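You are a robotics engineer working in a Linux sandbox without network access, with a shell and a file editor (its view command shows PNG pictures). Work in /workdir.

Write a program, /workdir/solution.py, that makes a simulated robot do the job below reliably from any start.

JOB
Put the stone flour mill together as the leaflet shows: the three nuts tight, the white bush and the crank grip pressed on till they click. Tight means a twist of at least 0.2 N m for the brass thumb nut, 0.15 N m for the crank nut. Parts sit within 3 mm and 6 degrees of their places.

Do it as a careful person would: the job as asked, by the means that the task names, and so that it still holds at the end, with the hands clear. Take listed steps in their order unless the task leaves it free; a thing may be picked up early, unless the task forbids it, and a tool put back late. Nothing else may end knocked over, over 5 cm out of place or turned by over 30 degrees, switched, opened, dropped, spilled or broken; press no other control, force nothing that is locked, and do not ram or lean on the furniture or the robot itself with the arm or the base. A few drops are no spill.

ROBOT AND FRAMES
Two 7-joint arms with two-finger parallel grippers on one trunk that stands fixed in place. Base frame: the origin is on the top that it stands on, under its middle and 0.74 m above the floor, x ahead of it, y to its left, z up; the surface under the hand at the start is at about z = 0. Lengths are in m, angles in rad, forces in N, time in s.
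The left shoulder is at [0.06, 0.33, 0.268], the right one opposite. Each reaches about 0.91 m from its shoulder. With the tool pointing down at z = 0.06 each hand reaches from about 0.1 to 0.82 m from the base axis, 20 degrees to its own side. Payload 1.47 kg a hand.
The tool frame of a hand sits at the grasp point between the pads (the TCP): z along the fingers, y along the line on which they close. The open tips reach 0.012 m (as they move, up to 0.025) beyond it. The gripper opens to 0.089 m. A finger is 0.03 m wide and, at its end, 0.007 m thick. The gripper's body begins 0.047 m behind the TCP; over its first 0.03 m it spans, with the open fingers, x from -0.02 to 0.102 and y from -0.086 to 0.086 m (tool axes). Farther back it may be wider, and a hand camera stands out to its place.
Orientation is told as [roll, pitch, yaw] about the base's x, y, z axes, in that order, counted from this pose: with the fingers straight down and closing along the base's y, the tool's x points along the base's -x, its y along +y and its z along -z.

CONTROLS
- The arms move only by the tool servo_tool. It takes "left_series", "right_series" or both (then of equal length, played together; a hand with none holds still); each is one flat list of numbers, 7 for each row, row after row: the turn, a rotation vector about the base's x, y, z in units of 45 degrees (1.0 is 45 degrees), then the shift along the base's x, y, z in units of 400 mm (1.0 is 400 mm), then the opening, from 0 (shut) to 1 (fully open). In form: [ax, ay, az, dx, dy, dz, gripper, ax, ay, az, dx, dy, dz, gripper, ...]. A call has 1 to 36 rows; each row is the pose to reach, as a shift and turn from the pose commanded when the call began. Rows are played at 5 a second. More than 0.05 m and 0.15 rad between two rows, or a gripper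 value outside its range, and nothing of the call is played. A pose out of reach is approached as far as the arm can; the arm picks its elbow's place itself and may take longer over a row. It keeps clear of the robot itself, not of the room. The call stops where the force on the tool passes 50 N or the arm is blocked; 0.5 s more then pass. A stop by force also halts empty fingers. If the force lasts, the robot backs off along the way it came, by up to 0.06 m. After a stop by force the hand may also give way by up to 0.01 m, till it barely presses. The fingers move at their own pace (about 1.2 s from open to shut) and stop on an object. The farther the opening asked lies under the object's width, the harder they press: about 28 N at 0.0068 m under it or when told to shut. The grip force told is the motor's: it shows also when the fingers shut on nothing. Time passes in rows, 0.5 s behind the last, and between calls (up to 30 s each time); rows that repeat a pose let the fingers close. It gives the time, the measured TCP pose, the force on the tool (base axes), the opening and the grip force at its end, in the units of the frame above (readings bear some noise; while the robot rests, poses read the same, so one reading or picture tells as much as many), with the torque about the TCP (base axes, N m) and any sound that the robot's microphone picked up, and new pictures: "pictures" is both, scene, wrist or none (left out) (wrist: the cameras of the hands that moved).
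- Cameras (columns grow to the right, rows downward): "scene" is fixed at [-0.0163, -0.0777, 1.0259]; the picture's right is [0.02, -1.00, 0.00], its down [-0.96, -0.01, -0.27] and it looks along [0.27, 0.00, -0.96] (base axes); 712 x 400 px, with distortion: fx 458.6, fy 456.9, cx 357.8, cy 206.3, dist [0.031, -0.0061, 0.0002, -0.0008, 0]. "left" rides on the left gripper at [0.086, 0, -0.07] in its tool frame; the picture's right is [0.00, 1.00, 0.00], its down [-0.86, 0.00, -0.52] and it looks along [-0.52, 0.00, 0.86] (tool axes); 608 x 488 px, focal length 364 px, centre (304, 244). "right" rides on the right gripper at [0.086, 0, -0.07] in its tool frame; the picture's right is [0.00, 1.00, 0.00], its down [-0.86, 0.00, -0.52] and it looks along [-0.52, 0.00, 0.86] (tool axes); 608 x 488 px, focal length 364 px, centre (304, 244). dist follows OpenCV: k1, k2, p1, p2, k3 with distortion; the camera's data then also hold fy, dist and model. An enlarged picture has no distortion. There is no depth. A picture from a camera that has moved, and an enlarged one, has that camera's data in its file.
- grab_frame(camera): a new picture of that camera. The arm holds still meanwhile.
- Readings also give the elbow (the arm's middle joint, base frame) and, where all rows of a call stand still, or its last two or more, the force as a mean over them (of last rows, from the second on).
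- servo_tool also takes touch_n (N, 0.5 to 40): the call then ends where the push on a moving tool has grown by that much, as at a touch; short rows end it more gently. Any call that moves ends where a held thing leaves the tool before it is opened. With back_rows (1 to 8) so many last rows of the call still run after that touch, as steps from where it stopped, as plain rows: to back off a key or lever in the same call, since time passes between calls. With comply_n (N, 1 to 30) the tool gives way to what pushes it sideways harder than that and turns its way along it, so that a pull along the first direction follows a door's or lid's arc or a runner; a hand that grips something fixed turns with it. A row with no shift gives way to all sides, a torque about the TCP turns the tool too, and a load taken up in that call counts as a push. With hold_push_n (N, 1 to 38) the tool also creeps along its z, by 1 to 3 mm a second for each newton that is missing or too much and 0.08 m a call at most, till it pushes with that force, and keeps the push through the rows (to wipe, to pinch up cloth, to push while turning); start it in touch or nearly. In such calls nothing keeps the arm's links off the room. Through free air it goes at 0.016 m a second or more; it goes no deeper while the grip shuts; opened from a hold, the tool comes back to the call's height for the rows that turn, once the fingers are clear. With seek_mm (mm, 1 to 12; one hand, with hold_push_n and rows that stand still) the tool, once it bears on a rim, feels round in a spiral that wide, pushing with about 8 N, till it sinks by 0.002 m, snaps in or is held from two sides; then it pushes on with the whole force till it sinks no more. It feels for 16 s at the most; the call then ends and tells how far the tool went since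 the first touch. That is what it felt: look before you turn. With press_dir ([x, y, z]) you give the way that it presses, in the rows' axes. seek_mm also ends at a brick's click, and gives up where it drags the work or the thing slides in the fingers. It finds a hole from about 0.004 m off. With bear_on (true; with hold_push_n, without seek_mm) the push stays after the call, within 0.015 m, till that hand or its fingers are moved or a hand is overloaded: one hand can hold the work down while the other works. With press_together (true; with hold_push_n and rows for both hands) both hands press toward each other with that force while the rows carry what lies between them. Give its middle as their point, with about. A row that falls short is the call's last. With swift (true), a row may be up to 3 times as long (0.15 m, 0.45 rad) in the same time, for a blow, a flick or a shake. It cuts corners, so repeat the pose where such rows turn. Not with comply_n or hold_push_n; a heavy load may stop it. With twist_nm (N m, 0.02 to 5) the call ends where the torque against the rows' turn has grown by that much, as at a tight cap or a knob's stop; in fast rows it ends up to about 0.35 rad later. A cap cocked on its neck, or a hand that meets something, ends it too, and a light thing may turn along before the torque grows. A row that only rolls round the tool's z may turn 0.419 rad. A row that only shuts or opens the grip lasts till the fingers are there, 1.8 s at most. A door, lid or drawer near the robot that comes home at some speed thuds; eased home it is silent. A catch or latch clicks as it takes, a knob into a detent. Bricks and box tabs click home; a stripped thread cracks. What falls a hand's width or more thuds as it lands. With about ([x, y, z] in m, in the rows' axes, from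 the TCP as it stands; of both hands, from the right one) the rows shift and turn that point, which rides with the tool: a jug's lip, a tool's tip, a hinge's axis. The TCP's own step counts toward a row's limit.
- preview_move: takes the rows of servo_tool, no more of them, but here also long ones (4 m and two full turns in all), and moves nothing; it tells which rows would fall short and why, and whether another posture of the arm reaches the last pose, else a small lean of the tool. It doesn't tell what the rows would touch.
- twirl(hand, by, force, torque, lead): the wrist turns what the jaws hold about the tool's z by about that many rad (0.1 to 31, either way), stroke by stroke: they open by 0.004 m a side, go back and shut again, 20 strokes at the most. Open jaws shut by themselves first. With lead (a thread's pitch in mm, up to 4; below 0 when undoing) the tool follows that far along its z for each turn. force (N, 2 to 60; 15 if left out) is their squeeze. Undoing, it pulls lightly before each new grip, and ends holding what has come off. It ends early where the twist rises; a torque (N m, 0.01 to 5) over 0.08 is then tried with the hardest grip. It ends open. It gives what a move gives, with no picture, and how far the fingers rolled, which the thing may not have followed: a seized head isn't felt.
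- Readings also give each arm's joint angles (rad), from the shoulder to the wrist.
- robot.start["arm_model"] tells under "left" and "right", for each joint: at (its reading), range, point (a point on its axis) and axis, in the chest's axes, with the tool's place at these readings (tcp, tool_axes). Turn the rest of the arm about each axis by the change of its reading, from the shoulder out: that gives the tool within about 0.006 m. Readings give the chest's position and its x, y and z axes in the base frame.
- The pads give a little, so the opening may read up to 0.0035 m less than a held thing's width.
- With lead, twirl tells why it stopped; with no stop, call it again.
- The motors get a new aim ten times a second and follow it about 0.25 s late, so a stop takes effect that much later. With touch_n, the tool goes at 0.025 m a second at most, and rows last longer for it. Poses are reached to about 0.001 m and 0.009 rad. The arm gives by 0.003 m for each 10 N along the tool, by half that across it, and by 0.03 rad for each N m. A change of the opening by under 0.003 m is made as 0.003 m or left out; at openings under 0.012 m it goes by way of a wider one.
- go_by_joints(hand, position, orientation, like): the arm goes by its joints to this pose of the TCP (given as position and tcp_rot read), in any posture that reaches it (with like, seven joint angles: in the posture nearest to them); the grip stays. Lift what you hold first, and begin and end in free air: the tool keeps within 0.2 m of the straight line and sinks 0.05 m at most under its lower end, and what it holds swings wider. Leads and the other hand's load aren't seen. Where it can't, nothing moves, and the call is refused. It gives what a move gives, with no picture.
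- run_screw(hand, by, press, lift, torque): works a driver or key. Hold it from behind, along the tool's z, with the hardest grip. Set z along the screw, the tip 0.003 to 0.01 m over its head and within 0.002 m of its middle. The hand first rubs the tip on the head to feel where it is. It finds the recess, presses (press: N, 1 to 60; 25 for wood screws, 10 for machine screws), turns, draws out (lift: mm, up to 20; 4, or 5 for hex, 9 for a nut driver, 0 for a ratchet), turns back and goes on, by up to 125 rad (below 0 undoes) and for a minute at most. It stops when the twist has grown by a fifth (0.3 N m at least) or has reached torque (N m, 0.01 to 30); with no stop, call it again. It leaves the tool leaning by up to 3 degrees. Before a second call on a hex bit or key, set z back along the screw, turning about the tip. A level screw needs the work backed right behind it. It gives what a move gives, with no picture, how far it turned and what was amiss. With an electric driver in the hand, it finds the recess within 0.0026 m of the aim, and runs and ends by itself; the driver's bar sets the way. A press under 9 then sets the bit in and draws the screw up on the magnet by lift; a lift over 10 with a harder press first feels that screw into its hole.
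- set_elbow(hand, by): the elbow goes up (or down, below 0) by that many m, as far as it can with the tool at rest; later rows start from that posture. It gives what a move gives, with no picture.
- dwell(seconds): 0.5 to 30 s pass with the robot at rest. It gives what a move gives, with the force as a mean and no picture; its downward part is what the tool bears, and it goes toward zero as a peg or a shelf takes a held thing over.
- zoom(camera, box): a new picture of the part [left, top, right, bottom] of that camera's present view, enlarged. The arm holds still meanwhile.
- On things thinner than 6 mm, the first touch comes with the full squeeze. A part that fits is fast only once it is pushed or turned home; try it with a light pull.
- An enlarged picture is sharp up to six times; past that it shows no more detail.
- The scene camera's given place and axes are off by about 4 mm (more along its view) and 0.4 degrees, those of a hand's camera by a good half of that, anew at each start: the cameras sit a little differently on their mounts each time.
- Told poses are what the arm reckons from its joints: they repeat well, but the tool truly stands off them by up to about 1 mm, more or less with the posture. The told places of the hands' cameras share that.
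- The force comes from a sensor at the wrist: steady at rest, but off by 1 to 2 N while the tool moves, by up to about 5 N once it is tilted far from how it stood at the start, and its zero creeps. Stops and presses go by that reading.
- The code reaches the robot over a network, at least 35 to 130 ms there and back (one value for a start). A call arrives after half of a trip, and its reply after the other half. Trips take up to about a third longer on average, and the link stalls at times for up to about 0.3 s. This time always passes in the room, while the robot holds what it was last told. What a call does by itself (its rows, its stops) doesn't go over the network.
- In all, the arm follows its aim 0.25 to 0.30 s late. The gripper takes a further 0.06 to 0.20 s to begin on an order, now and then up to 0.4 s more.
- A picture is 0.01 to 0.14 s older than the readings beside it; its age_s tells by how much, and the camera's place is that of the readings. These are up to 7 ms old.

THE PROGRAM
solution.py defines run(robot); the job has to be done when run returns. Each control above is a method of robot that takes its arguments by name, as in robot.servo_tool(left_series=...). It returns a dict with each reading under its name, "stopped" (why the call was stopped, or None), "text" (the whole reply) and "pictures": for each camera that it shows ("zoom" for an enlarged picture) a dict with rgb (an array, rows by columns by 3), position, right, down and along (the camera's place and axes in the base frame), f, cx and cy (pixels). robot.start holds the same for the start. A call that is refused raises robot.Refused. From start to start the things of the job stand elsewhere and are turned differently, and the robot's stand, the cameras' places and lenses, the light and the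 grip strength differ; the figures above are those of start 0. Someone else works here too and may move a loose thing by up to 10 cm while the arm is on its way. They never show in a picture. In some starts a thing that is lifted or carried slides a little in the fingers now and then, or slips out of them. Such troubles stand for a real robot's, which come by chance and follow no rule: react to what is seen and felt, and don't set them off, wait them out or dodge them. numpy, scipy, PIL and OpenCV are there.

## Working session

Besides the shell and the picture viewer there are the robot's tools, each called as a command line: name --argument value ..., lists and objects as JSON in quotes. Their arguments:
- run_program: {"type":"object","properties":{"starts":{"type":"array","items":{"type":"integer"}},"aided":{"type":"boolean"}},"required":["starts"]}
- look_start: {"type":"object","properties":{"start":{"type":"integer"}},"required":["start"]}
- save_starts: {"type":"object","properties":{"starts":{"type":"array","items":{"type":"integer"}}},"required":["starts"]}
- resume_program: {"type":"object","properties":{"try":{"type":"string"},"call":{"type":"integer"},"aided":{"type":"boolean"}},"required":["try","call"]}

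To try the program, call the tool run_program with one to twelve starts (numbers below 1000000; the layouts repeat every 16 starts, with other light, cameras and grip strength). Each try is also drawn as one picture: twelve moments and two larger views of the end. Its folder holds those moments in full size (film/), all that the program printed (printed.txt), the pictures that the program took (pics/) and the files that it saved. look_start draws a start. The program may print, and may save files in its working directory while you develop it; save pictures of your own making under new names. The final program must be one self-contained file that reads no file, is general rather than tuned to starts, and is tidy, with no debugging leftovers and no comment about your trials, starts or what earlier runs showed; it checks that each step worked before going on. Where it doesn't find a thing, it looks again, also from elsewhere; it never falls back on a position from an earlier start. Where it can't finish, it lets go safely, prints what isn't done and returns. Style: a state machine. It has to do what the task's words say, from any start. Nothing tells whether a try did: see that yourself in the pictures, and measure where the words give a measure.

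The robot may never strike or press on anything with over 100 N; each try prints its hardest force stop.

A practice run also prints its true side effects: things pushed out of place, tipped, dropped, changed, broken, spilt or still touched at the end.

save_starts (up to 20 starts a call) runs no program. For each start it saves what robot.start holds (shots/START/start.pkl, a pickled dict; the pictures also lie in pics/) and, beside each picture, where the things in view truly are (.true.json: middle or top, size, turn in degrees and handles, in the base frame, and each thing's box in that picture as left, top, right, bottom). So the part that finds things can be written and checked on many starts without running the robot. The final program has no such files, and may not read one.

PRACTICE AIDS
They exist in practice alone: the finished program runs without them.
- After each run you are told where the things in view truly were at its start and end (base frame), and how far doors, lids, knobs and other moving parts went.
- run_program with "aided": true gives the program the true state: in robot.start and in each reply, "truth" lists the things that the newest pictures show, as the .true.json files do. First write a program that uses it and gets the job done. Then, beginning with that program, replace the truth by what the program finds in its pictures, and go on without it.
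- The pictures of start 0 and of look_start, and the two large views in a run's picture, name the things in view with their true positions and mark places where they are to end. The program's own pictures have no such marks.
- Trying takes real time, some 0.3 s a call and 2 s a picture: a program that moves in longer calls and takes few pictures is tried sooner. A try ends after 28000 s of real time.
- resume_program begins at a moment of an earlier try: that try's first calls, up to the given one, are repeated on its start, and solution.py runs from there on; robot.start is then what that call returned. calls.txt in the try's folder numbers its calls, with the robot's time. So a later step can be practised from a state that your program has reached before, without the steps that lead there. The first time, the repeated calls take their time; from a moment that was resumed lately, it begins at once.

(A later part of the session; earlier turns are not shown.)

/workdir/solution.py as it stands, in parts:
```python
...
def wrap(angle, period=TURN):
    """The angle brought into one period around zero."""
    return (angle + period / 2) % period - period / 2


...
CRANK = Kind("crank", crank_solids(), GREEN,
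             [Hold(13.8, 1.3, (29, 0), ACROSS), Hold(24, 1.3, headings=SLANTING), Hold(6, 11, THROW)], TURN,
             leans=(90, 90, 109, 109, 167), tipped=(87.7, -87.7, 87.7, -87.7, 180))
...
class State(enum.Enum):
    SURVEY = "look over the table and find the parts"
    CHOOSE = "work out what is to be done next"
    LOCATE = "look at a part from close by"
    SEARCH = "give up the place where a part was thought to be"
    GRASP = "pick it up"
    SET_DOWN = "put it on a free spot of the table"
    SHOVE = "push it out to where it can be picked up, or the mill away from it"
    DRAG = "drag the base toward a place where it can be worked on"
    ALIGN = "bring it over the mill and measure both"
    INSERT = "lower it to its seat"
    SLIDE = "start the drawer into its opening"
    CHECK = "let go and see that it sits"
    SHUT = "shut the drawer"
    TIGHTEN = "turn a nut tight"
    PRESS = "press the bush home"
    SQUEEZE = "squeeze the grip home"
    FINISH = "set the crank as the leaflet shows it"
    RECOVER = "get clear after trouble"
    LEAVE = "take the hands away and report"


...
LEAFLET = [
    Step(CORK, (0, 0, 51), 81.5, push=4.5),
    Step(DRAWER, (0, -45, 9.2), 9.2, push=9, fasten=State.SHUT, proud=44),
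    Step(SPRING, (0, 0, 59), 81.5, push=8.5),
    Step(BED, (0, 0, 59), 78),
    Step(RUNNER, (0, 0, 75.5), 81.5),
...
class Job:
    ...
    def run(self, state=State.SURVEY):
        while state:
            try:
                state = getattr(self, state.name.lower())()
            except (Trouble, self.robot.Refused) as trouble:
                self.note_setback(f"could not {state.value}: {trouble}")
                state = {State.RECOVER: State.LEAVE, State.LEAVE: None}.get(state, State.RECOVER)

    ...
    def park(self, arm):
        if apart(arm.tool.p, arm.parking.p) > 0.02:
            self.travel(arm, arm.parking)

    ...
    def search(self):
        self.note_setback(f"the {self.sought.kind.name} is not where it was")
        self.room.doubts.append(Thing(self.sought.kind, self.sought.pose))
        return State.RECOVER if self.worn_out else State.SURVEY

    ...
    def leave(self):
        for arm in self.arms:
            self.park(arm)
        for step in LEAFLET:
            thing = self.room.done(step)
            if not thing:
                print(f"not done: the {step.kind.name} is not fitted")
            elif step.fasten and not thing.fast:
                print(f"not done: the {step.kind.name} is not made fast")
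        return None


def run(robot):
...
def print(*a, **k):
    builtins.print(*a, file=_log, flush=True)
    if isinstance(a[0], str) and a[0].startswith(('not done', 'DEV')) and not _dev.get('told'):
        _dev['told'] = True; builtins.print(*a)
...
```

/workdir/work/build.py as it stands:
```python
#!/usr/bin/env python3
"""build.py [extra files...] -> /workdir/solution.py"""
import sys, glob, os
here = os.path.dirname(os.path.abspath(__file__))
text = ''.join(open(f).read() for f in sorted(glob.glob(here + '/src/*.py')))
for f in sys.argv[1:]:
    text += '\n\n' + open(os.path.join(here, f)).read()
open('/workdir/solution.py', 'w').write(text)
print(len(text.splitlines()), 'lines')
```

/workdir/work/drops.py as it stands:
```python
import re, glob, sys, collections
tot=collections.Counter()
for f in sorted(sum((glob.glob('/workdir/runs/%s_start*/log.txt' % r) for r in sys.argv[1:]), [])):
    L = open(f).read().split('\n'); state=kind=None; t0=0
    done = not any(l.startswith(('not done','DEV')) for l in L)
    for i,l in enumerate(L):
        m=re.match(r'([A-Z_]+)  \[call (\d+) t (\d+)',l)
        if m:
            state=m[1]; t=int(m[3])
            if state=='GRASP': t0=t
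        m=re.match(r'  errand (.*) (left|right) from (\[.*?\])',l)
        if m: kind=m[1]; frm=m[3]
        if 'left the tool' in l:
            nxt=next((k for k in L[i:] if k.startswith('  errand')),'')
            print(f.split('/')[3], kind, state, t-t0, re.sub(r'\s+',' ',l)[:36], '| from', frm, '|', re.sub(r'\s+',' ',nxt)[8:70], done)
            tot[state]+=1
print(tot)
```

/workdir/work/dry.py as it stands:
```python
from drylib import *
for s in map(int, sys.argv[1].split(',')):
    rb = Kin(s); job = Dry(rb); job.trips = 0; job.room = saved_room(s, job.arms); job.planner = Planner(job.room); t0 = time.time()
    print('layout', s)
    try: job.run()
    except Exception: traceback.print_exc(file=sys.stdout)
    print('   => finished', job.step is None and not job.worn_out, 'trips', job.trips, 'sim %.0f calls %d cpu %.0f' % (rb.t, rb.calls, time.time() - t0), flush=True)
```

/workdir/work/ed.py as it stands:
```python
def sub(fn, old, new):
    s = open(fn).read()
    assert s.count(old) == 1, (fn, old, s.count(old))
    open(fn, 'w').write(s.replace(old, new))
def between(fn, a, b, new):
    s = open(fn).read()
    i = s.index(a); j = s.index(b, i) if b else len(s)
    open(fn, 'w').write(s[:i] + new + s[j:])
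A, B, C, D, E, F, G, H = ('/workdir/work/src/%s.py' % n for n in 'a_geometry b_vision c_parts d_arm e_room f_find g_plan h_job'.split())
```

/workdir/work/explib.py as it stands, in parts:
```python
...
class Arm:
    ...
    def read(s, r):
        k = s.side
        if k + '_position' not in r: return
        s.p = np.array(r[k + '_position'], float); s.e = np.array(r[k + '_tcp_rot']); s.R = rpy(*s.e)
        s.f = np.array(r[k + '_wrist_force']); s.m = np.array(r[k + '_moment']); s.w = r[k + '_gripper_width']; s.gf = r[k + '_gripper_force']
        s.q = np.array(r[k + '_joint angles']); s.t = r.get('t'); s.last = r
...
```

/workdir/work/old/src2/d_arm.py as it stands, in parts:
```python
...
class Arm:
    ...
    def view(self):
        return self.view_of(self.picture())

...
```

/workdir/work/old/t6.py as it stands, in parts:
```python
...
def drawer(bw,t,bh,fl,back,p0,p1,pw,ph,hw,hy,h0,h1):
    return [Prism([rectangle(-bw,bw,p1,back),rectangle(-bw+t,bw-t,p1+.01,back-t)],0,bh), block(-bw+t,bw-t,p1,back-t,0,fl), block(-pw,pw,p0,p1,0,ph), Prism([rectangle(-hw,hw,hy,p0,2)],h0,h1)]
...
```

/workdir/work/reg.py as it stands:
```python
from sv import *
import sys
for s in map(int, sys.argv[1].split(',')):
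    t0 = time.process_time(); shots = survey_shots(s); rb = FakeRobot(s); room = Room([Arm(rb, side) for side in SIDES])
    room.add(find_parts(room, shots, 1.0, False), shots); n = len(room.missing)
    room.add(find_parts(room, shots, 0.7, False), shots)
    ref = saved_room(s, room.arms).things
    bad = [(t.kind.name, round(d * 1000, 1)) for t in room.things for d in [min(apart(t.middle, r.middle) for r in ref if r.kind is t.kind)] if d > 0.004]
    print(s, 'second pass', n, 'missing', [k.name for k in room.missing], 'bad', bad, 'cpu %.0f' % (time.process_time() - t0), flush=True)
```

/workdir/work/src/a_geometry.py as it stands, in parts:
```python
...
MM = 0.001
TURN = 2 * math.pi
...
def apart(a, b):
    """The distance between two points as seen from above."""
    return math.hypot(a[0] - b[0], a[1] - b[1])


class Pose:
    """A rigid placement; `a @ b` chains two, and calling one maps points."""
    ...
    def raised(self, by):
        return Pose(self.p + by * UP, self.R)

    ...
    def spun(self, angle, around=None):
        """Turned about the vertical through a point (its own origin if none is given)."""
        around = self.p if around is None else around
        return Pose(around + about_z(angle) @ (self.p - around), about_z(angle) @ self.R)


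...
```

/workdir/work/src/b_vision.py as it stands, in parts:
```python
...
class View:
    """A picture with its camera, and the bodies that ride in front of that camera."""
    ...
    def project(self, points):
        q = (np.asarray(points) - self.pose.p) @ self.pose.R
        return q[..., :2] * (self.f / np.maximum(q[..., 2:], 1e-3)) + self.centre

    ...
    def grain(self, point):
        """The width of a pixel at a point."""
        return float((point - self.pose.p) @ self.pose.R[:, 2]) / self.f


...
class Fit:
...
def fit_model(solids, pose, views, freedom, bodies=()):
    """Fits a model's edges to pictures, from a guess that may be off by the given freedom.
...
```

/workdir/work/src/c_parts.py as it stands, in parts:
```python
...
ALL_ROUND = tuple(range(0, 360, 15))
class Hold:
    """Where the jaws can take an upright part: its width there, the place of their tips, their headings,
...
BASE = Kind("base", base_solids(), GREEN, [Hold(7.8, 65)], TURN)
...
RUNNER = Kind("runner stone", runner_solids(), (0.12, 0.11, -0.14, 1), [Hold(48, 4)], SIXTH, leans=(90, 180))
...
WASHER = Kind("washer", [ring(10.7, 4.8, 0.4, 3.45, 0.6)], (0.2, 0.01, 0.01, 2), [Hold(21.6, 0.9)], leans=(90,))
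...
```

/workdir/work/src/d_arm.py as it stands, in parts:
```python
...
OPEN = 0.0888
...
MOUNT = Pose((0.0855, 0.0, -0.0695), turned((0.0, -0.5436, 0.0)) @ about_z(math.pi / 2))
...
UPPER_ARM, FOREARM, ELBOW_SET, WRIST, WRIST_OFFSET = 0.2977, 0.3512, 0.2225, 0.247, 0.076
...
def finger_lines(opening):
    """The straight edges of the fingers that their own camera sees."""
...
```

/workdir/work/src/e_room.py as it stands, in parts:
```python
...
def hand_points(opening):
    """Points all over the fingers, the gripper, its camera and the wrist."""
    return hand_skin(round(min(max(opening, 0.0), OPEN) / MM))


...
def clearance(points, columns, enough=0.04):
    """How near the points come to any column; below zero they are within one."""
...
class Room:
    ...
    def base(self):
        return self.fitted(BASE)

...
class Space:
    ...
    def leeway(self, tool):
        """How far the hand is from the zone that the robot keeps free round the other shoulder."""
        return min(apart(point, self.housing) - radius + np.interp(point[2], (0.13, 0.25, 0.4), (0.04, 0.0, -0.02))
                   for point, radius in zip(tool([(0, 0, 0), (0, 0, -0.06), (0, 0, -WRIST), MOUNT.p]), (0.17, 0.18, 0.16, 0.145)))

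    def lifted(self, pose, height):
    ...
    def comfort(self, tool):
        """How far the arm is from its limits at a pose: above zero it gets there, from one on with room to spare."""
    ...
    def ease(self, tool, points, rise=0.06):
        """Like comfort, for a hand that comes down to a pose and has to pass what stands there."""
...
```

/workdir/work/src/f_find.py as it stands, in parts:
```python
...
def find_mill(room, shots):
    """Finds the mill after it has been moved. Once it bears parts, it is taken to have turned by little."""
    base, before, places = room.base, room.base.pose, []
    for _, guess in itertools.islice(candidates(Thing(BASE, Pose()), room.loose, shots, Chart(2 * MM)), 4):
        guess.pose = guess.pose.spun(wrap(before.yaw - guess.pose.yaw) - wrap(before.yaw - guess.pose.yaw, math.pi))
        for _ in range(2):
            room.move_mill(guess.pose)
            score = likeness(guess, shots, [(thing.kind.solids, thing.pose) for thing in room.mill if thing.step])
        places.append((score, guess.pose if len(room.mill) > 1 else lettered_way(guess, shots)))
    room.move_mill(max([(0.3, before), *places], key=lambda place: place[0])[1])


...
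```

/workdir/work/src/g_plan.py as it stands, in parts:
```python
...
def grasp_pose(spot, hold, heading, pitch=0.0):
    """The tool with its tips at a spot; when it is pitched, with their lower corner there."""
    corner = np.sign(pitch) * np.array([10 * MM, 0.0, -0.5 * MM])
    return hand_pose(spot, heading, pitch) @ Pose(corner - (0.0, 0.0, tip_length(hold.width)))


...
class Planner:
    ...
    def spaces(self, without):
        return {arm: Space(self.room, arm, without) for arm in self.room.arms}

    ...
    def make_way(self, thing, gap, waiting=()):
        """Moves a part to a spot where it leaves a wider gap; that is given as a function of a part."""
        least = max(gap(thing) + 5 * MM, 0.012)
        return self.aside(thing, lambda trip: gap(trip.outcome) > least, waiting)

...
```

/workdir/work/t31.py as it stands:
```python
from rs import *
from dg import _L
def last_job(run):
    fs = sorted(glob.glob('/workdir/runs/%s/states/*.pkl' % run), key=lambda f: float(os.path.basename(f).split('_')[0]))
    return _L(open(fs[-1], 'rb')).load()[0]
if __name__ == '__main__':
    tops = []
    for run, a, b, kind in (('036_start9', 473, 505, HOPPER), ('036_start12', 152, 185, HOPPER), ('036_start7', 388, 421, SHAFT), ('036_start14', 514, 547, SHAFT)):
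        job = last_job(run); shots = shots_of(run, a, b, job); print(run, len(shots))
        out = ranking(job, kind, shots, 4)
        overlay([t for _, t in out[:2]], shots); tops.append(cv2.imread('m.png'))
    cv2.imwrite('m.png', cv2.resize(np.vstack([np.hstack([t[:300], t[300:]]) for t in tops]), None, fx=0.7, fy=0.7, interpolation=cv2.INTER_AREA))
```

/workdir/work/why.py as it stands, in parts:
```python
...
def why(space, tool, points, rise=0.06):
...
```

```bash
cd /workdir/work; python3 drops.py 037 038 040 042 044 | cut -c1-190 | awk '{print}' | grep -v "GRASP" | sed 's/ !! call//' | cut -c5-170; python3 drops.py 037 038 040 042 044 | tail -1; ls ../runs/044_start60/states | wc -l
```

```text
start85 brass nut SET_DOWN 6  255 go_by_joints {'stopped  | from [ 191.27 -225.      8.5 ] | brass nut left from [209.16 -91.07 8.5 ] to SEAT ease 1.16 w 2 False
start87 drawer SET_DOWN 6  96 go_by_joints {'heard': ' | from [  79.79 -140.67   16.3 ] | drawer left from [ 81.18 -135.19 16.3 ] to [ 98.31 107.47 0. ] True
start87 runner stone ALIGN 7  240 servo_tool {'stopped in | from [345.14 138.86  10.  ] | runner stone left from [342.83 134.02 10. ] to SEAT ease 1.17  True
start91 bush PRESS 19  497 servo_tool {'stopped in | from [ 388.25 -139.03    7.95] | crank right from [ 461.89 -134.35 12.65] to SEAT ease 1.09 w 1 True
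start46 bed stone ALIGN 7  140 go_by_joints {'stopped  | from [151.24  56.06   8.  ] | bed stone left from [151.55 55.9 8. ] to SEAT ease 1.13 w 48.0 True
start46 lid ALIGN 7  446 servo_tool {'heard': 't | from [ 336.82 -461.92    6.95] | lid right from [ 335.33 -454.77 6.95] to SEAT ease 1.17 w 59.0 True
start47 pillar ALIGN 6  246 go_by_joints {'heard':  | from [ 294.54 -327.23   26.5 ] | pillar left from [ 276.98 -308.38 8.75] to [ 232. -136. 0.] ea False
start47 bridge INSERT 12  373 servo_tool {'stopped in | from [607.25 215.15   3.75] | bridge right from [175.2 142.39 3.75] to SEAT ease 0.98 w 59.0 False
start47 crank grip SET_DOWN 7  812 servo_tool {'stopped in | from [343.51 134.19  11.83] |  False
start97 brass nut ALIGN 5  295 servo_tool {'stopped in | from [279.93 152.62   8.5 ] | brass nut right from [213.73 160.84 8.5 ] to [332.25 304.64 12 True
start97 brass nut SET_DOWN 7  345 go_by_joints {'stopped  | from [213.73 160.84   8.5 ] | brass nut right from [278. 230.95 8.5 ] to SEAT ease 1.17 w 25 True
start97 lid ALIGN 6  590 go_by_joints {'heard':  | from [ 424.86 -241.88    6.95] | lid left from [495.42 -83.02 6.95] to [ 456. -120. 0.] ease 0. True
start97 lid SET_DOWN 6  641 servo_tool {'stopped in | from [495.42 -83.02   6.95] | lid right from [ 464.77 -118.93 6.95] to SEAT ease 0.98 w 59.0 True
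start99 runner stone ALIGN 7  172 go_by_joints {'stopped  | from [493.55 282.75  10.  ] | runner stone left from [494.22 282.09 10. ] to SEAT ease 1.17  False
start116 crank ALIGN 6  529 go_by_joints {'stopped  | from [ 400.18 -173.05   12.65] | crank right from [ 334.01 -182.47 12.65] to SEAT ease 1.13 w 1 True
start118 crank grip SURVEY 436  918 go_by_joints {'heard':  | from [393.38 -71.92  18.75] | base right from [555.26 -69.06 59.65] to [ 569.53 -106.42 -0.  True
start124 pillar ALIGN 6  160 go_by_joints {'stopped  | from [ 244.77 -195.48   26.5 ] | pillar right from [ 385.89 -268.43 8.75] to [ 306.36 -295.29 8 True
start124 bridge ALIGN 6  357 servo_tool {'heard': 't | from [551.72  32.42   3.75] | bridge right from [552.86 31.62 3.75] to SEAT ease 0.71 w 59.0 True
start126 bush PRESS 21  454 servo_tool {'stopped in | from [ 446.7  -116.54    7.95] | base right from [349.5 -87.73 59.65] to [289.79 -81.89 0. ] ea False
start126 crank grip SET_DOWN 7  598 servo_tool {'stopped in | from [426.4  190.06  11.83] | crank grip right from [393.38 192.42 18.75] to SEAT ease 1.19  False
start144 bed stone ALIGN 6  166 go_by_joints {'stopped  | from [247.38 135.68   8.  ] |  False
start147 runner stone ALIGN 7  171 go_by_joints {'stopped  | from [492.67 281.87  10.  ] | runner stone right from [473.2 208.56 10. ] to [477. 207.34 23 True
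start147 washer ALIGN 6  614 servo_tool {'heard': 't | from [203.53 141.44   2.4 ] | washer left from [213.44 115.83 2.4 ] to SEAT ease 1.05 w 21.6 True
start148 washer SET_DOWN 7  108 go_by_joints {'stopped  | from [278.61  61.39   2.4 ] | drawer left from [ 209.76 -174.78 16.3 ] to SEAT ease 0.82 w 5 True
start148 runner stone ALIGN 7  236 go_by_joints {'stopped  | from [301.13 317.92  10.  ] | runner stone left from [306.74 309.77 10. ] to SEAT ease 1.14  True
start148 brass nut SET_DOWN 6  486 go_by_joints {'stopped  | from [ 166.12 -254.17    8.5 ] | brass nut left from [ 207.07 -174.76 8.5 ] to SEAT ease 0.87 w True
start148 bush ALIGN 6  657 go_by_joints {'heard':  | from [ 264.53 -264.2     7.95] | bush right from [ 315.41 -198.81 7.95] to SEAT ease 1.04 w 26. True
start148 bush PRESS 24  729 servo_tool {'stopped in | from [ 315.41 -198.81    7.95] | crank right from [ 399.73 -173.45 12.65] to SEAT ease 1.13 w 1 True
start150 bed stone ALIGN 8  106 go_by_joints {'stopped  | from [296.74 131.57   8.  ] | bed stone right from [438.74 52.82 8. ] to SEAT ease 1.17 w 48 True
start150 bridge ALIGN 6  302 servo_tool {'heard': 't | from [ 232.39 -215.91    3.75] | bridge left from [ 238.47 -211.74 3.75] to SEAT ease 0.58 w 59 True
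start150 bridge ALIGN 7  352 servo_tool {'heard': 't | from [ 238.47 -211.74    3.75] | bridge left from [ 239.42 -210.41 3.75] to SEAT ease 0.58 w 59 True
start151 drawer SET_DOWN 7  93 servo_tool {'stopped in  | from [  80.1  -140.75   16.3 ] | drawer left from [ 83.33 -131.74 16.3 ] to SEAT ease 0.09 w 57 True
start151 runner stone ALIGN 7  215 servo_tool {'stopped in | from [345.18 139.01  10.  ] | runner stone right from [350.65 146.99 10. ] to [368.66 115. 2 True
start165 crank nut ALIGN 6  639 go_by_joints {'heard':  | from [291.78 325.69   8.6 ] | crank nut right from [377.9 29.04 8.6 ] to [392. 72. 17.2] eas True
start165 crank nut SET_DOWN 6  776 go_by_joints {'heard':  | from [472.47 144.08  10.94] | crank nut right from [476.17 191.22 8.6 ] to SEAT ease 1.16 w  True
start167 washer ALIGN 6  504 servo_tool {'heard': 't | from [557.91  68.35   2.4 ] | washer left from [584.82 14.74 2.4 ] to SEAT ease 1.05 w 21.6  True
start60 runner stone ALIGN 7  135 go_by_joints {'heard':  | from [670.04  86.86  10.  ] | runner stone left from [630.41 123.22 10. ] to SEAT ease 1.17  False
start60 lid ALIGN 6  471 go_by_joints {'heard':  | from [ 432.45 -416.44    6.95] |  False
start63 brass nut SET_DOWN 7  430 servo_tool {'stopped in | from [ 483.58 -145.12    8.5 ] | brass nut right from [ 436.5 -199.43 12.35] to [248. 184. 0.]  True
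start63 bush PRESS 21  612 servo_tool {'stopped in | from [475.34   2.33   7.95] | crank left from [423.96 92.25 12.65] to SEAT ease 1.13 w 13.8  True
Counter({'ALIGN': 23, 'GRASP': 17, 'SET_DOWN': 11, 'PRESS': 4, 'INSERT': 1, 'SURVEY': 1})
24
```

```bash
cd /workdir/work; python3 build.py; python3 - <<'EOF'
import ast, re, collections
src = open('/workdir/solution.py').read(); tree = ast.parse(src)
words = collections.Counter(re.findall(r'[A-Za-z_]\w*', src))
for n in ast.walk(tree):
    names = []
    if isinstance(n, (ast.FunctionDef, ast.ClassDef)): names = [n.name] + ([a.arg for a in n.args.args] if isinstance(n, ast.FunctionDef) else [])
    elif isinstance(n, ast.Name) and isinstance(n.ctx, ast.Store): names = [n.id]
    elif isinstance(n, ast.alias): names = [n.asname or n.name.split('.')[0]]
    elif isinstance(n, ast.Attribute) and isinstance(n.ctx, ast.Store): names = [n.attr]
    for x in names:
        if words[x] < 2 and not x.startswith('__') and not words[x.upper()]: print('once:', x, n.lineno)
for f in ast.walk(tree):
    if isinstance(f, ast.FunctionDef):
        st = {n.id for n in ast.walk(f) if isinstance(n, ast.Name) and isinstance(n.ctx, ast.Store)} | {a.arg for a in f.args.args}
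        ld = {n.id for n in ast.walk(f) if isinstance(n, ast.Name) and isinstance(n.ctx, ast.Load)}
        if st - ld - {'_', 'self'}: print('unused in', f.name, st - ld - {'_', 'self'})
print('longest', max(map(len, src.splitlines())), sum(len(l) > 120 for l in src.splitlines()))
print([l for l in src.splitlines() if re.search(r'open\(|truth|pickle|#.*(start|trial|run )', l)])
EOF
cat src/a_geometry.py | head -60; cat src/z_run.py; awk 'length > 120 {print FILENAME": "FNR": "length}' src/*.py
```

```text
2820 lines
unused in find_mill {'base'}
unused in edges {'eye'}
unused in edges {'eye'}
longest 130 14
[]
"""Assembles the stone flour mill as its leaflet shows.

The hand cameras survey the table, a wire model of each part is fitted to close
pictures before it is picked and again before it is fitted, and every fit is felt
and looked at before the state machine goes on to the leaflet's next step.
"""
import collections
import enum
import functools
import itertools
import math
from dataclasses import dataclass, field

import cv2
import numpy as np
from scipy.optimize import least_squares, linear_sum_assignment
from scipy.spatial.transform import Rotation

cv2.setNumThreads(1)
MM = 0.001
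TURN = 2 * math.pi
UP = np.array([0.0, 0.0, 1.0])


# ---------------------------------------------------------------- geometry

def wrap(angle, period=TURN):
    """The angle brought into one period around zero."""
    return (angle + period / 2) % period - period / 2


def turned(vector):
    return Rotation.from_rotvec(vector).as_matrix()


def turn_of(matrix):
    return Rotation.from_matrix(matrix).as_rotvec()


def about_z(angle):
    c, s = math.cos(angle), math.sin(angle)
    return np.array([[c, -s, 0.0], [s, c, 0.0], [0.0, 0.0, 1.0]])


def unit(vectors):
    return vectors / np.maximum(np.linalg.norm(vectors, axis=-1, keepdims=True), 1e-12)


def cross(a, b):
    return np.array([a[1] * b[2] - a[2] * b[1], a[2] * b[0] - a[0] * b[2], a[0] * b[1] - a[1] * b[0]])


def angle_about(axis, a, b):
    """The turn about an axis that takes one direction across it to another."""
    return math.atan2(cross(a, b) @ axis, a @ b)


def apart(a, b):
    """The distance between two points as seen from above."""
    return math.hypot(a[0] - b[0], a[1] - b[1])


def run(robot):
    Job(robot).run()
src/d_arm.py: 73: 122
src/e_room.py: 228: 130
src/e_room.py: 267: 124
src/f_find.py: 43: 123
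src/f_find.py: 224: 121
src/g_plan.py: 146: 122
src/g_plan.py: 153: 125
src/g_plan.py: 162: 124
src/g_plan.py: 277: 125
src/g_plan.py: 349: 125
src/g_plan.py: 426: 126
src/h_job.py: 120: 123
src/h_job.py: 148: 127
src/h_job.py: 345: 121
```

```bash
cd /workdir/work; export OMP_NUM_THREADS=1 OPENBLAS_NUM_THREADS=1; cp -r src old/src17; for x in d_arm:73 e_room:228 e_room:267 f_find:43 f_find:224 g_plan:146 g_plan:153 g_plan:162 g_plan:277 g_plan:349 g_plan:426 h_job:120 h_job:148 h_job:345; do sed -n "${x#*:}p" src/${x%:*}.py; done; cat > t95.py <<'EOF'
from dg import *
from t31 import last_job
for run, kind in (('043_start157', RUNNER), ('043_start159', RUNNER), ('043_start160', RUNNER), ('043_start156', WASHER), ('043_start158', WASHER)):
    job = last_job(run); print(run)
    for t in job.room.loose:
        if t.kind is kind:
            sp = job.planner.spaces((t,))
            picks = job.planner.picks(t, sp, True, True)
            ok = [p for p in picks if sp[p.arm].comfort(t.pose @ p.grasp) > 0 and sp[p.arm].comfort((t.pose @ p.grasp).raised(0.06)) > 0]
            for p in sorted(ok, key=lambda p: -p.ease)[:4]:
                tool = t.pose @ p.grasp
                print('  ', p.arm.side, 'w %.0f lean %.2f ease %.2f' % (p.hold.width / MM, math.pi - tool.lean, p.ease), 'rest %.2f' % p.rest.lean, why(sp[p.arm], tool.raised(0.0025), hand_points(p.hold.opening)))
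EOF
python3 t95.py | cut -c1-170
```

```text
    mounts = [fit_model(finger_lines(OPEN), Pose(), [View(picture, MOUNT)], freedom).pose.inverse for picture in pictures]
                   for point, radius in zip(tool([(0, 0, 0), (0, 0, -0.06), (0, 0, -WRIST), MOUNT.p]), (0.17, 0.18, 0.16, 0.145)))
        if any(self.gap(tool, links, points) < margin(tool.p) or tool(points)[:, 2].min() < 0.02 for tool, links in frames):
                cv2.circle(plain, np.round(view.project(point)).astype(int).tolist(), int(0.07 / view.grain(point)), 0, -1)
            fit = fit_model(kind.solids, fit_model(kind.solids, pose, near, freedom, bodies).pose, near, freedom, bodies)
    for share, heading in itertools.product((0.15, 0.5, 0.85) if apart(*ends) > 0.045 else (0.5,), np.radians(ALL_ROUND)):
            yield hold, thing.pose.inverse @ grasp_pose(spot, hold, heading, pitch), abs(pitch) + 20 * hold.width, as_it_lies
        yield Hold(hold.width / MM, 0, slack=7, loose=hold.loose), thing.pose.inverse @ tool, awkward + 30 * abs(edge), rest
        return self.make_way(min((thing for thing in self.room.movable if thing is not errand.thing), key=gap), gap, waiting)
            if clearance(tool(points), riders + around) > MM and all(clearance(stop(points), around) > MM for stop in stops):
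            choices.append((min(space.ease(pose.raised(5 * MM) @ grasp, points) for pose in (drawer.pose, home)), arm, grasp))
        return Fit(Pose(fit.pose.p, head.pose.R), fit.share, fit.count) if head and head.seen and head.share > 0.5 else fit
        guesses += [(thing.pose.spun(math.pi, body), search, 0.96)] * (math.pi in turns and apart(body, thing.middle) > 3 * MM)
        alike = (-0.35, 0.35) if thing.kind is RUNNER else (math.pi,) * (thing.period == TURN and thing.kind is not BASE)
043_start157
   left w 48 lean 0.00 ease -0.20 rest 2.36 hand(pt [  5. -28. -47.] col [0.3  0.15] top 0.12)=-0.20 q7=1.75
   left w 48 lean 0.00 ease -0.20 rest 2.36 hand(pt [ -5.  28. -47.] col [0.3  0.15] top 0.12)=-0.20 q7^=2.18
   right w 48 lean 0.00 ease -0.20 rest 2.36 hand(pt [  5. -28. -47.] col [0.3  0.15] top 0.12)=-0.20 wristl=3.52
   left w 48 lean 0.00 ease -0.20 rest 2.36 hand(pt [ -8. -28.  11.] col [0.3  0.15] top 0.12)=-0.20 q7=1.80
043_start159
   left w 48 lean 0.00 ease -0.23 rest 0.80 hand(pt [  0. -28.  11.] col [ 0.25 -0.  ] top 0.12)=-0.23 q7=1.69
   left w 48 lean 0.00 ease -0.23 rest 0.80 hand(pt [ 0. 27. 11.] col [ 0.25 -0.  ] top 0.12)=-0.23 q7^=2.24
   right w 48 lean 0.00 ease -0.23 rest 0.80 hand(pt [  0. -28.  11.] col [ 0.25 -0.  ] top 0.12)=-0.23 q7=0.55
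   right w 48 lean 0.00 ease -0.23 rest 0.80 hand(pt [ 0. 27. 11.] col [ 0.25 -0.  ] top 0.12)=-0.23 q7=3.38
043_start160
   right w 48 lean 0.00 ease -0.15 rest 2.36 hand(pt [  5. -39. -47.] col [0.26 0.01] top 0.12)=-0.15 q6=3.68
   left w 48 lean 0.00 ease -0.15 rest 2.36 hand(pt [ -5.  39. -47.] col [0.26 0.01] top 0.12)=-0.15 q7=2.72
   left w 48 lean 0.00 ease -0.15 rest 2.36 hand(pt [  5. -39. -47.] col [0.26 0.01] top 0.12)=-0.15 q7=1.21
   right w 48 lean 0.00 ease -0.19 rest 2.36 hand(pt [ 10. -41. -36.] col [0.26 0.01] top 0.12)=-0.19 q6=3.64
043_start156
   left w 19 lean 0.40 ease -0.01 rest 1.47 hand(pt [-15. -13.  25.] col [ 0.32 -0.07] top 0.11)=-1.91 q7^=-0.01
   left w 21 lean 0.80 ease -0.59 rest 1.47 hand(pt [15. 14. 25.] col [ 0.32 -0.07] top 0.11)=-0.59 q7=0.47
   left w 21 lean 0.80 ease -0.70 rest 1.47 hand(pt [ 15. -21.  25.] col [ 0.32 -0.07] top 0.11)=-0.70 q7=0.51
   left w 22 lean 0.60 ease -0.72 rest 1.47 hand(pt [ 15. -22.  25.] col [ 0.32 -0.07] top 0.11)=-0.72 q6=0.96
043_start158
   right w 19 lean 0.40 ease -0.01 rest 1.59 hand(pt [-19.  63. -66.] col [ 0.35 -0.09] top 0.17)=-2.47 q6=-0.01
   right w 19 lean 0.40 ease -0.09 rest 1.59 hand(pt [-19.  63. -77.] col [ 0.35 -0.09] top 0.17)=-2.45 q6=-0.09
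   right w 21 lean 0.80 ease -0.40 rest 1.59 hand(pt [15. 14. 25.] col [ 0.35 -0.09] top 0.11)=-0.40 q7=0.12
   right w 21 lean 0.60 ease -0.54 rest 1.59 hand(pt [ 15. -14.  25.] col [ 0.36 -0.03] top 0.12)=-0.54 q7=0.21
```

```bash
cd /workdir/work; export OMP_NUM_THREADS=1 OPENBLAS_NUM_THREADS=1; cat > e60.py <<'EOF'
from ed import *
sub(D, "    mounts = [fit_model(finger_lines(OPEN), Pose(), [View(picture, MOUNT)], freedom).pose.inverse for picture in pictures]\n",
       "    mounts = [fit_model(finger_lines(OPEN), Pose(), [View(picture, MOUNT)], freedom).pose.inverse\n              for picture in pictures]\n")
sub(E, '''        return min(apart(point, self.housing) - radius + np.interp(point[2], (0.13, 0.25, 0.4), (0.04, 0.0, -0.02))
                   for point, radius in zip(tool([(0, 0, 0), (0, 0, -0.06), (0, 0, -WRIST), MOUNT.p]), (0.17, 0.18, 0.16, 0.145)))
''', '''        points = tool([(0, 0, 0), (0, 0, -0.06), (0, 0, -WRIST), MOUNT.p])
        return min(apart(point, self.housing) - radius + np.interp(point[2], (0.13, 0.25, 0.4), (0.04, 0.0, -0.02))
                   for point, radius in zip(points, (0.17, 0.18, 0.16, 0.145)))
''')
sub(E, "or tool(points)[:, 2].min() < 0.02 for tool, links in frames):", "or tool(points)[:, 2].min() < 0.02\n               for tool, links in frames):")
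sub(F, "                cv2.circle(plain, np.round(view.project(point)).astype(int).tolist(), int(0.07 / view.grain(point)), 0, -1)\n",
       "                pixel = np.round(view.project(point)).astype(int).tolist()\n                cv2.circle(plain, pixel, int(0.07 / view.grain(point)), 0, -1)\n")
sub(F, "            fit = fit_model(kind.solids, fit_model(kind.solids, pose, near, freedom, bodies).pose, near, freedom, bodies)\n",
       "            rough = fit_model(kind.solids, pose, near, freedom, bodies)\n            fit = fit_model(kind.solids, rough.pose, near, freedom, bodies)\n")
sub(F, "    base, before, places = room.base, room.base.pose, []\n", "    before, places = room.base.pose, []\n")
sub(G, "    for share, heading in itertools.product((0.15, 0.5, 0.85) if apart(*ends) > 0.045 else (0.5,), np.radians(ALL_ROUND)):\n",
       "    shares = (0.15, 0.5, 0.85) if apart(*ends) > 0.045 else (0.5,)\n    for share, heading in itertools.product(shares, np.radians(ALL_ROUND)):\n")
sub(G, "            yield hold, thing.pose.inverse @ grasp_pose(spot, hold, heading, pitch), abs(pitch) + 20 * hold.width, as_it_lies\n",
       "            grasp = thing.pose.inverse @ grasp_pose(spot, hold, heading, pitch)\n            yield hold, grasp, abs(pitch) + 20 * hold.width, as_it_lies\n")
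sub(G, "        yield Hold(hold.width / MM, 0, slack=7, loose=hold.loose), thing.pose.inverse @ tool, awkward + 30 * abs(edge), rest\n",
       "        narrow = Hold(hold.width / MM, 0, slack=7, loose=hold.loose)\n        yield narrow, thing.pose.inverse @ tool, awkward + 30 * abs(edge), rest\n")
sub(G, "        return self.make_way(min((thing for thing in self.room.movable if thing is not errand.thing), key=gap), gap, waiting)\n",
       "        others = [thing for thing in self.room.movable if thing is not errand.thing]\n        return self.make_way(min(others, key=gap), gap, waiting)\n")
sub(G, "            if clearance(tool(points), riders + around) > MM and all(clearance(stop(points), around) > MM for stop in stops):\n",
       "            if (clearance(tool(points), riders + around) > MM\n                    and all(clearance(stop(points), around) > MM for stop in stops)):\n")
sub(G, "            choices.append((min(space.ease(pose.raised(5 * MM) @ grasp, points) for pose in (drawer.pose, home)), arm, grasp))\n",
       "            ease = min(space.ease(pose.raised(5 * MM) @ grasp, points) for pose in (drawer.pose, home))\n            choices.append((ease, arm, grasp))\n")
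sub(H, "        return Fit(Pose(fit.pose.p, head.pose.R), fit.share, fit.count) if head and head.seen and head.share > 0.5 else fit\n",
       "        if head and head.seen and head.share > 0.5:\n            return Fit(Pose(fit.pose.p, head.pose.R), fit.share, fit.count)\n        return fit\n")
sub(H, "        guesses += [(thing.pose.spun(math.pi, body), search, 0.96)] * (math.pi in turns and apart(body, thing.middle) > 3 * MM)\n",
       "        if math.pi in turns and apart(body, thing.middle) > 3 * MM:\n            guesses.append((thing.pose.spun(math.pi, body), search, 0.96))\n")
sub(H, "        alike = (-0.35, 0.35) if thing.kind is RUNNER else (math.pi,) * (thing.period == TURN and thing.kind is not BASE)\n",
       "        reversible = thing.period == TURN and thing.kind is not BASE\n        alike = (-0.35, 0.35) if thing.kind is RUNNER else (math.pi,) * reversible\n")
EOF
python3 e60.py; python3 build.py; awk 'length > 120 {print FILENAME": "FNR": "length}' src/*.py; diff -r old/src17 src | grep -c '^[<>]'; (python3 dry.py 3,11 | egrep "=>|Error|could not|no way" &) ; python3 reg.py 0,5 2>&1 | tail -6; sleep 10; cat src/b_vision.py | sed -n 1,40p
```

```text
2835 lines
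45
0 second pass 0 missing [] bad [] cpu 17
5 second pass 1 missing [] bad [] cpu 18


# ---------------------------------------------------------------- fitting models to pictures

class View:
    """A picture with its camera, and the bodies that ride in front of that camera."""

    def __init__(self, picture, pose, bodies=()):
        self.pose = pose
        self.rgb = np.ascontiguousarray(picture["rgb"], np.uint8)
        self.f = float(picture["f"])
        self.centre = np.array([picture["cx"], picture["cy"]], float) - 0.5
        self.size = np.array(self.rgb.shape[1::-1])
        self.bodies = list(bodies)

    def project(self, points):
        q = (np.asarray(points) - self.pose.p) @ self.pose.R
        return q[..., :2] * (self.f / np.maximum(q[..., 2:], 1e-3)) + self.centre

    def rays(self, pixels):
        q = (np.asarray(pixels, float) - self.centre) / self.f
        return np.concatenate([q, np.ones_like(q[..., :1])], -1) @ self.pose.R.T

    def on_level(self, pixels, z):
        rays = self.rays(pixels)
        return self.pose.p + rays * ((z - self.pose.p[2]) / np.minimum(rays[..., 2:], -1e-6))

    def shows(self, pixels, margin=3):
        return np.all((pixels >= margin) & (pixels < self.size - 1 - margin), axis=-1)

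    def cut(self, points, margin):
        """The part of the picture round some points."""
        pixels, pad = self.project(points), margin / abs(self.grain(np.mean(points, axis=0)))
        low = np.clip(pixels.min(0) - pad, 0, self.size - 16).astype(int)
        high = np.clip(pixels.max(0) + pad, low + 16, self.size).astype(int)
        cx, cy = self.centre + 0.5 - low
        return View({"rgb": self.rgb[low[1]:high[1], low[0]:high[0]], "f": self.f, "cx": cx, "cy": cy},
                    self.pose, self.bodies)

    def grain(self, point):
```

```bash
cd /workdir/work; export OMP_NUM_THREADS=1 OPENBLAS_NUM_THREADS=1; cat > e61.py <<'EOF'
from ed import *
sub(C, '''    LEAVE = "take the hands away and report"
''', '''    LEAVE = "take the hands away"
    REPORT = "say what is not done"
''')
sub(H, "{State.RECOVER: State.LEAVE, State.LEAVE: None}", "{State.RECOVER: State.LEAVE, State.LEAVE: State.REPORT}")
sub(H, '''            self.park(arm)
        for step in LEAFLET:
''', '''            self.park(arm)
        return State.REPORT

    def report(self):
        for step in LEAFLET:
''')
sub(H, '''                print(f"not done: the {step.kind.name} is not made fast")
''', '''                print(f"not done: the {step.kind.name} is not made fast")
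            elif step.kind is CRANK and abs(wrap(thing.pose.yaw - self.room.base.pose.yaw)) > math.radians(6):
                print("not done: the crank does not point the way that the leaflet shows")
''')
EOF
python3 e61.py; python3 build.py; python3 dry.py 3,11 | egrep "=>|Error|could not|no way|crank does"; python3 -c "
import ast;ast.parse(open('/workdir/solution.py').read())"; grep -n "print(" ../solution.py
```

```text
2841 lines
   => finished True trips 27 sim 669 calls 400 cpu 21
   => finished True trips 27 sim 675 calls 393 cpu 24
2171:        print(f"{self.step.kind.name if self.step else 'mill'}: {text}")
2654:        print("drawer: shut")
2676:            print(f"{step.kind.name}: in place")
2756:        print(f"{nut.kind.name}: tight")
2772:        print("bush: clicked home")
2783:        print("crank grip: clicked home")
2832:                print(f"not done: the {step.kind.name} is not fitted")
2834:                print(f"not done: the {step.kind.name} is not made fast")
2836:                print("not done: the crank does not point the way that the leaflet shows")
```

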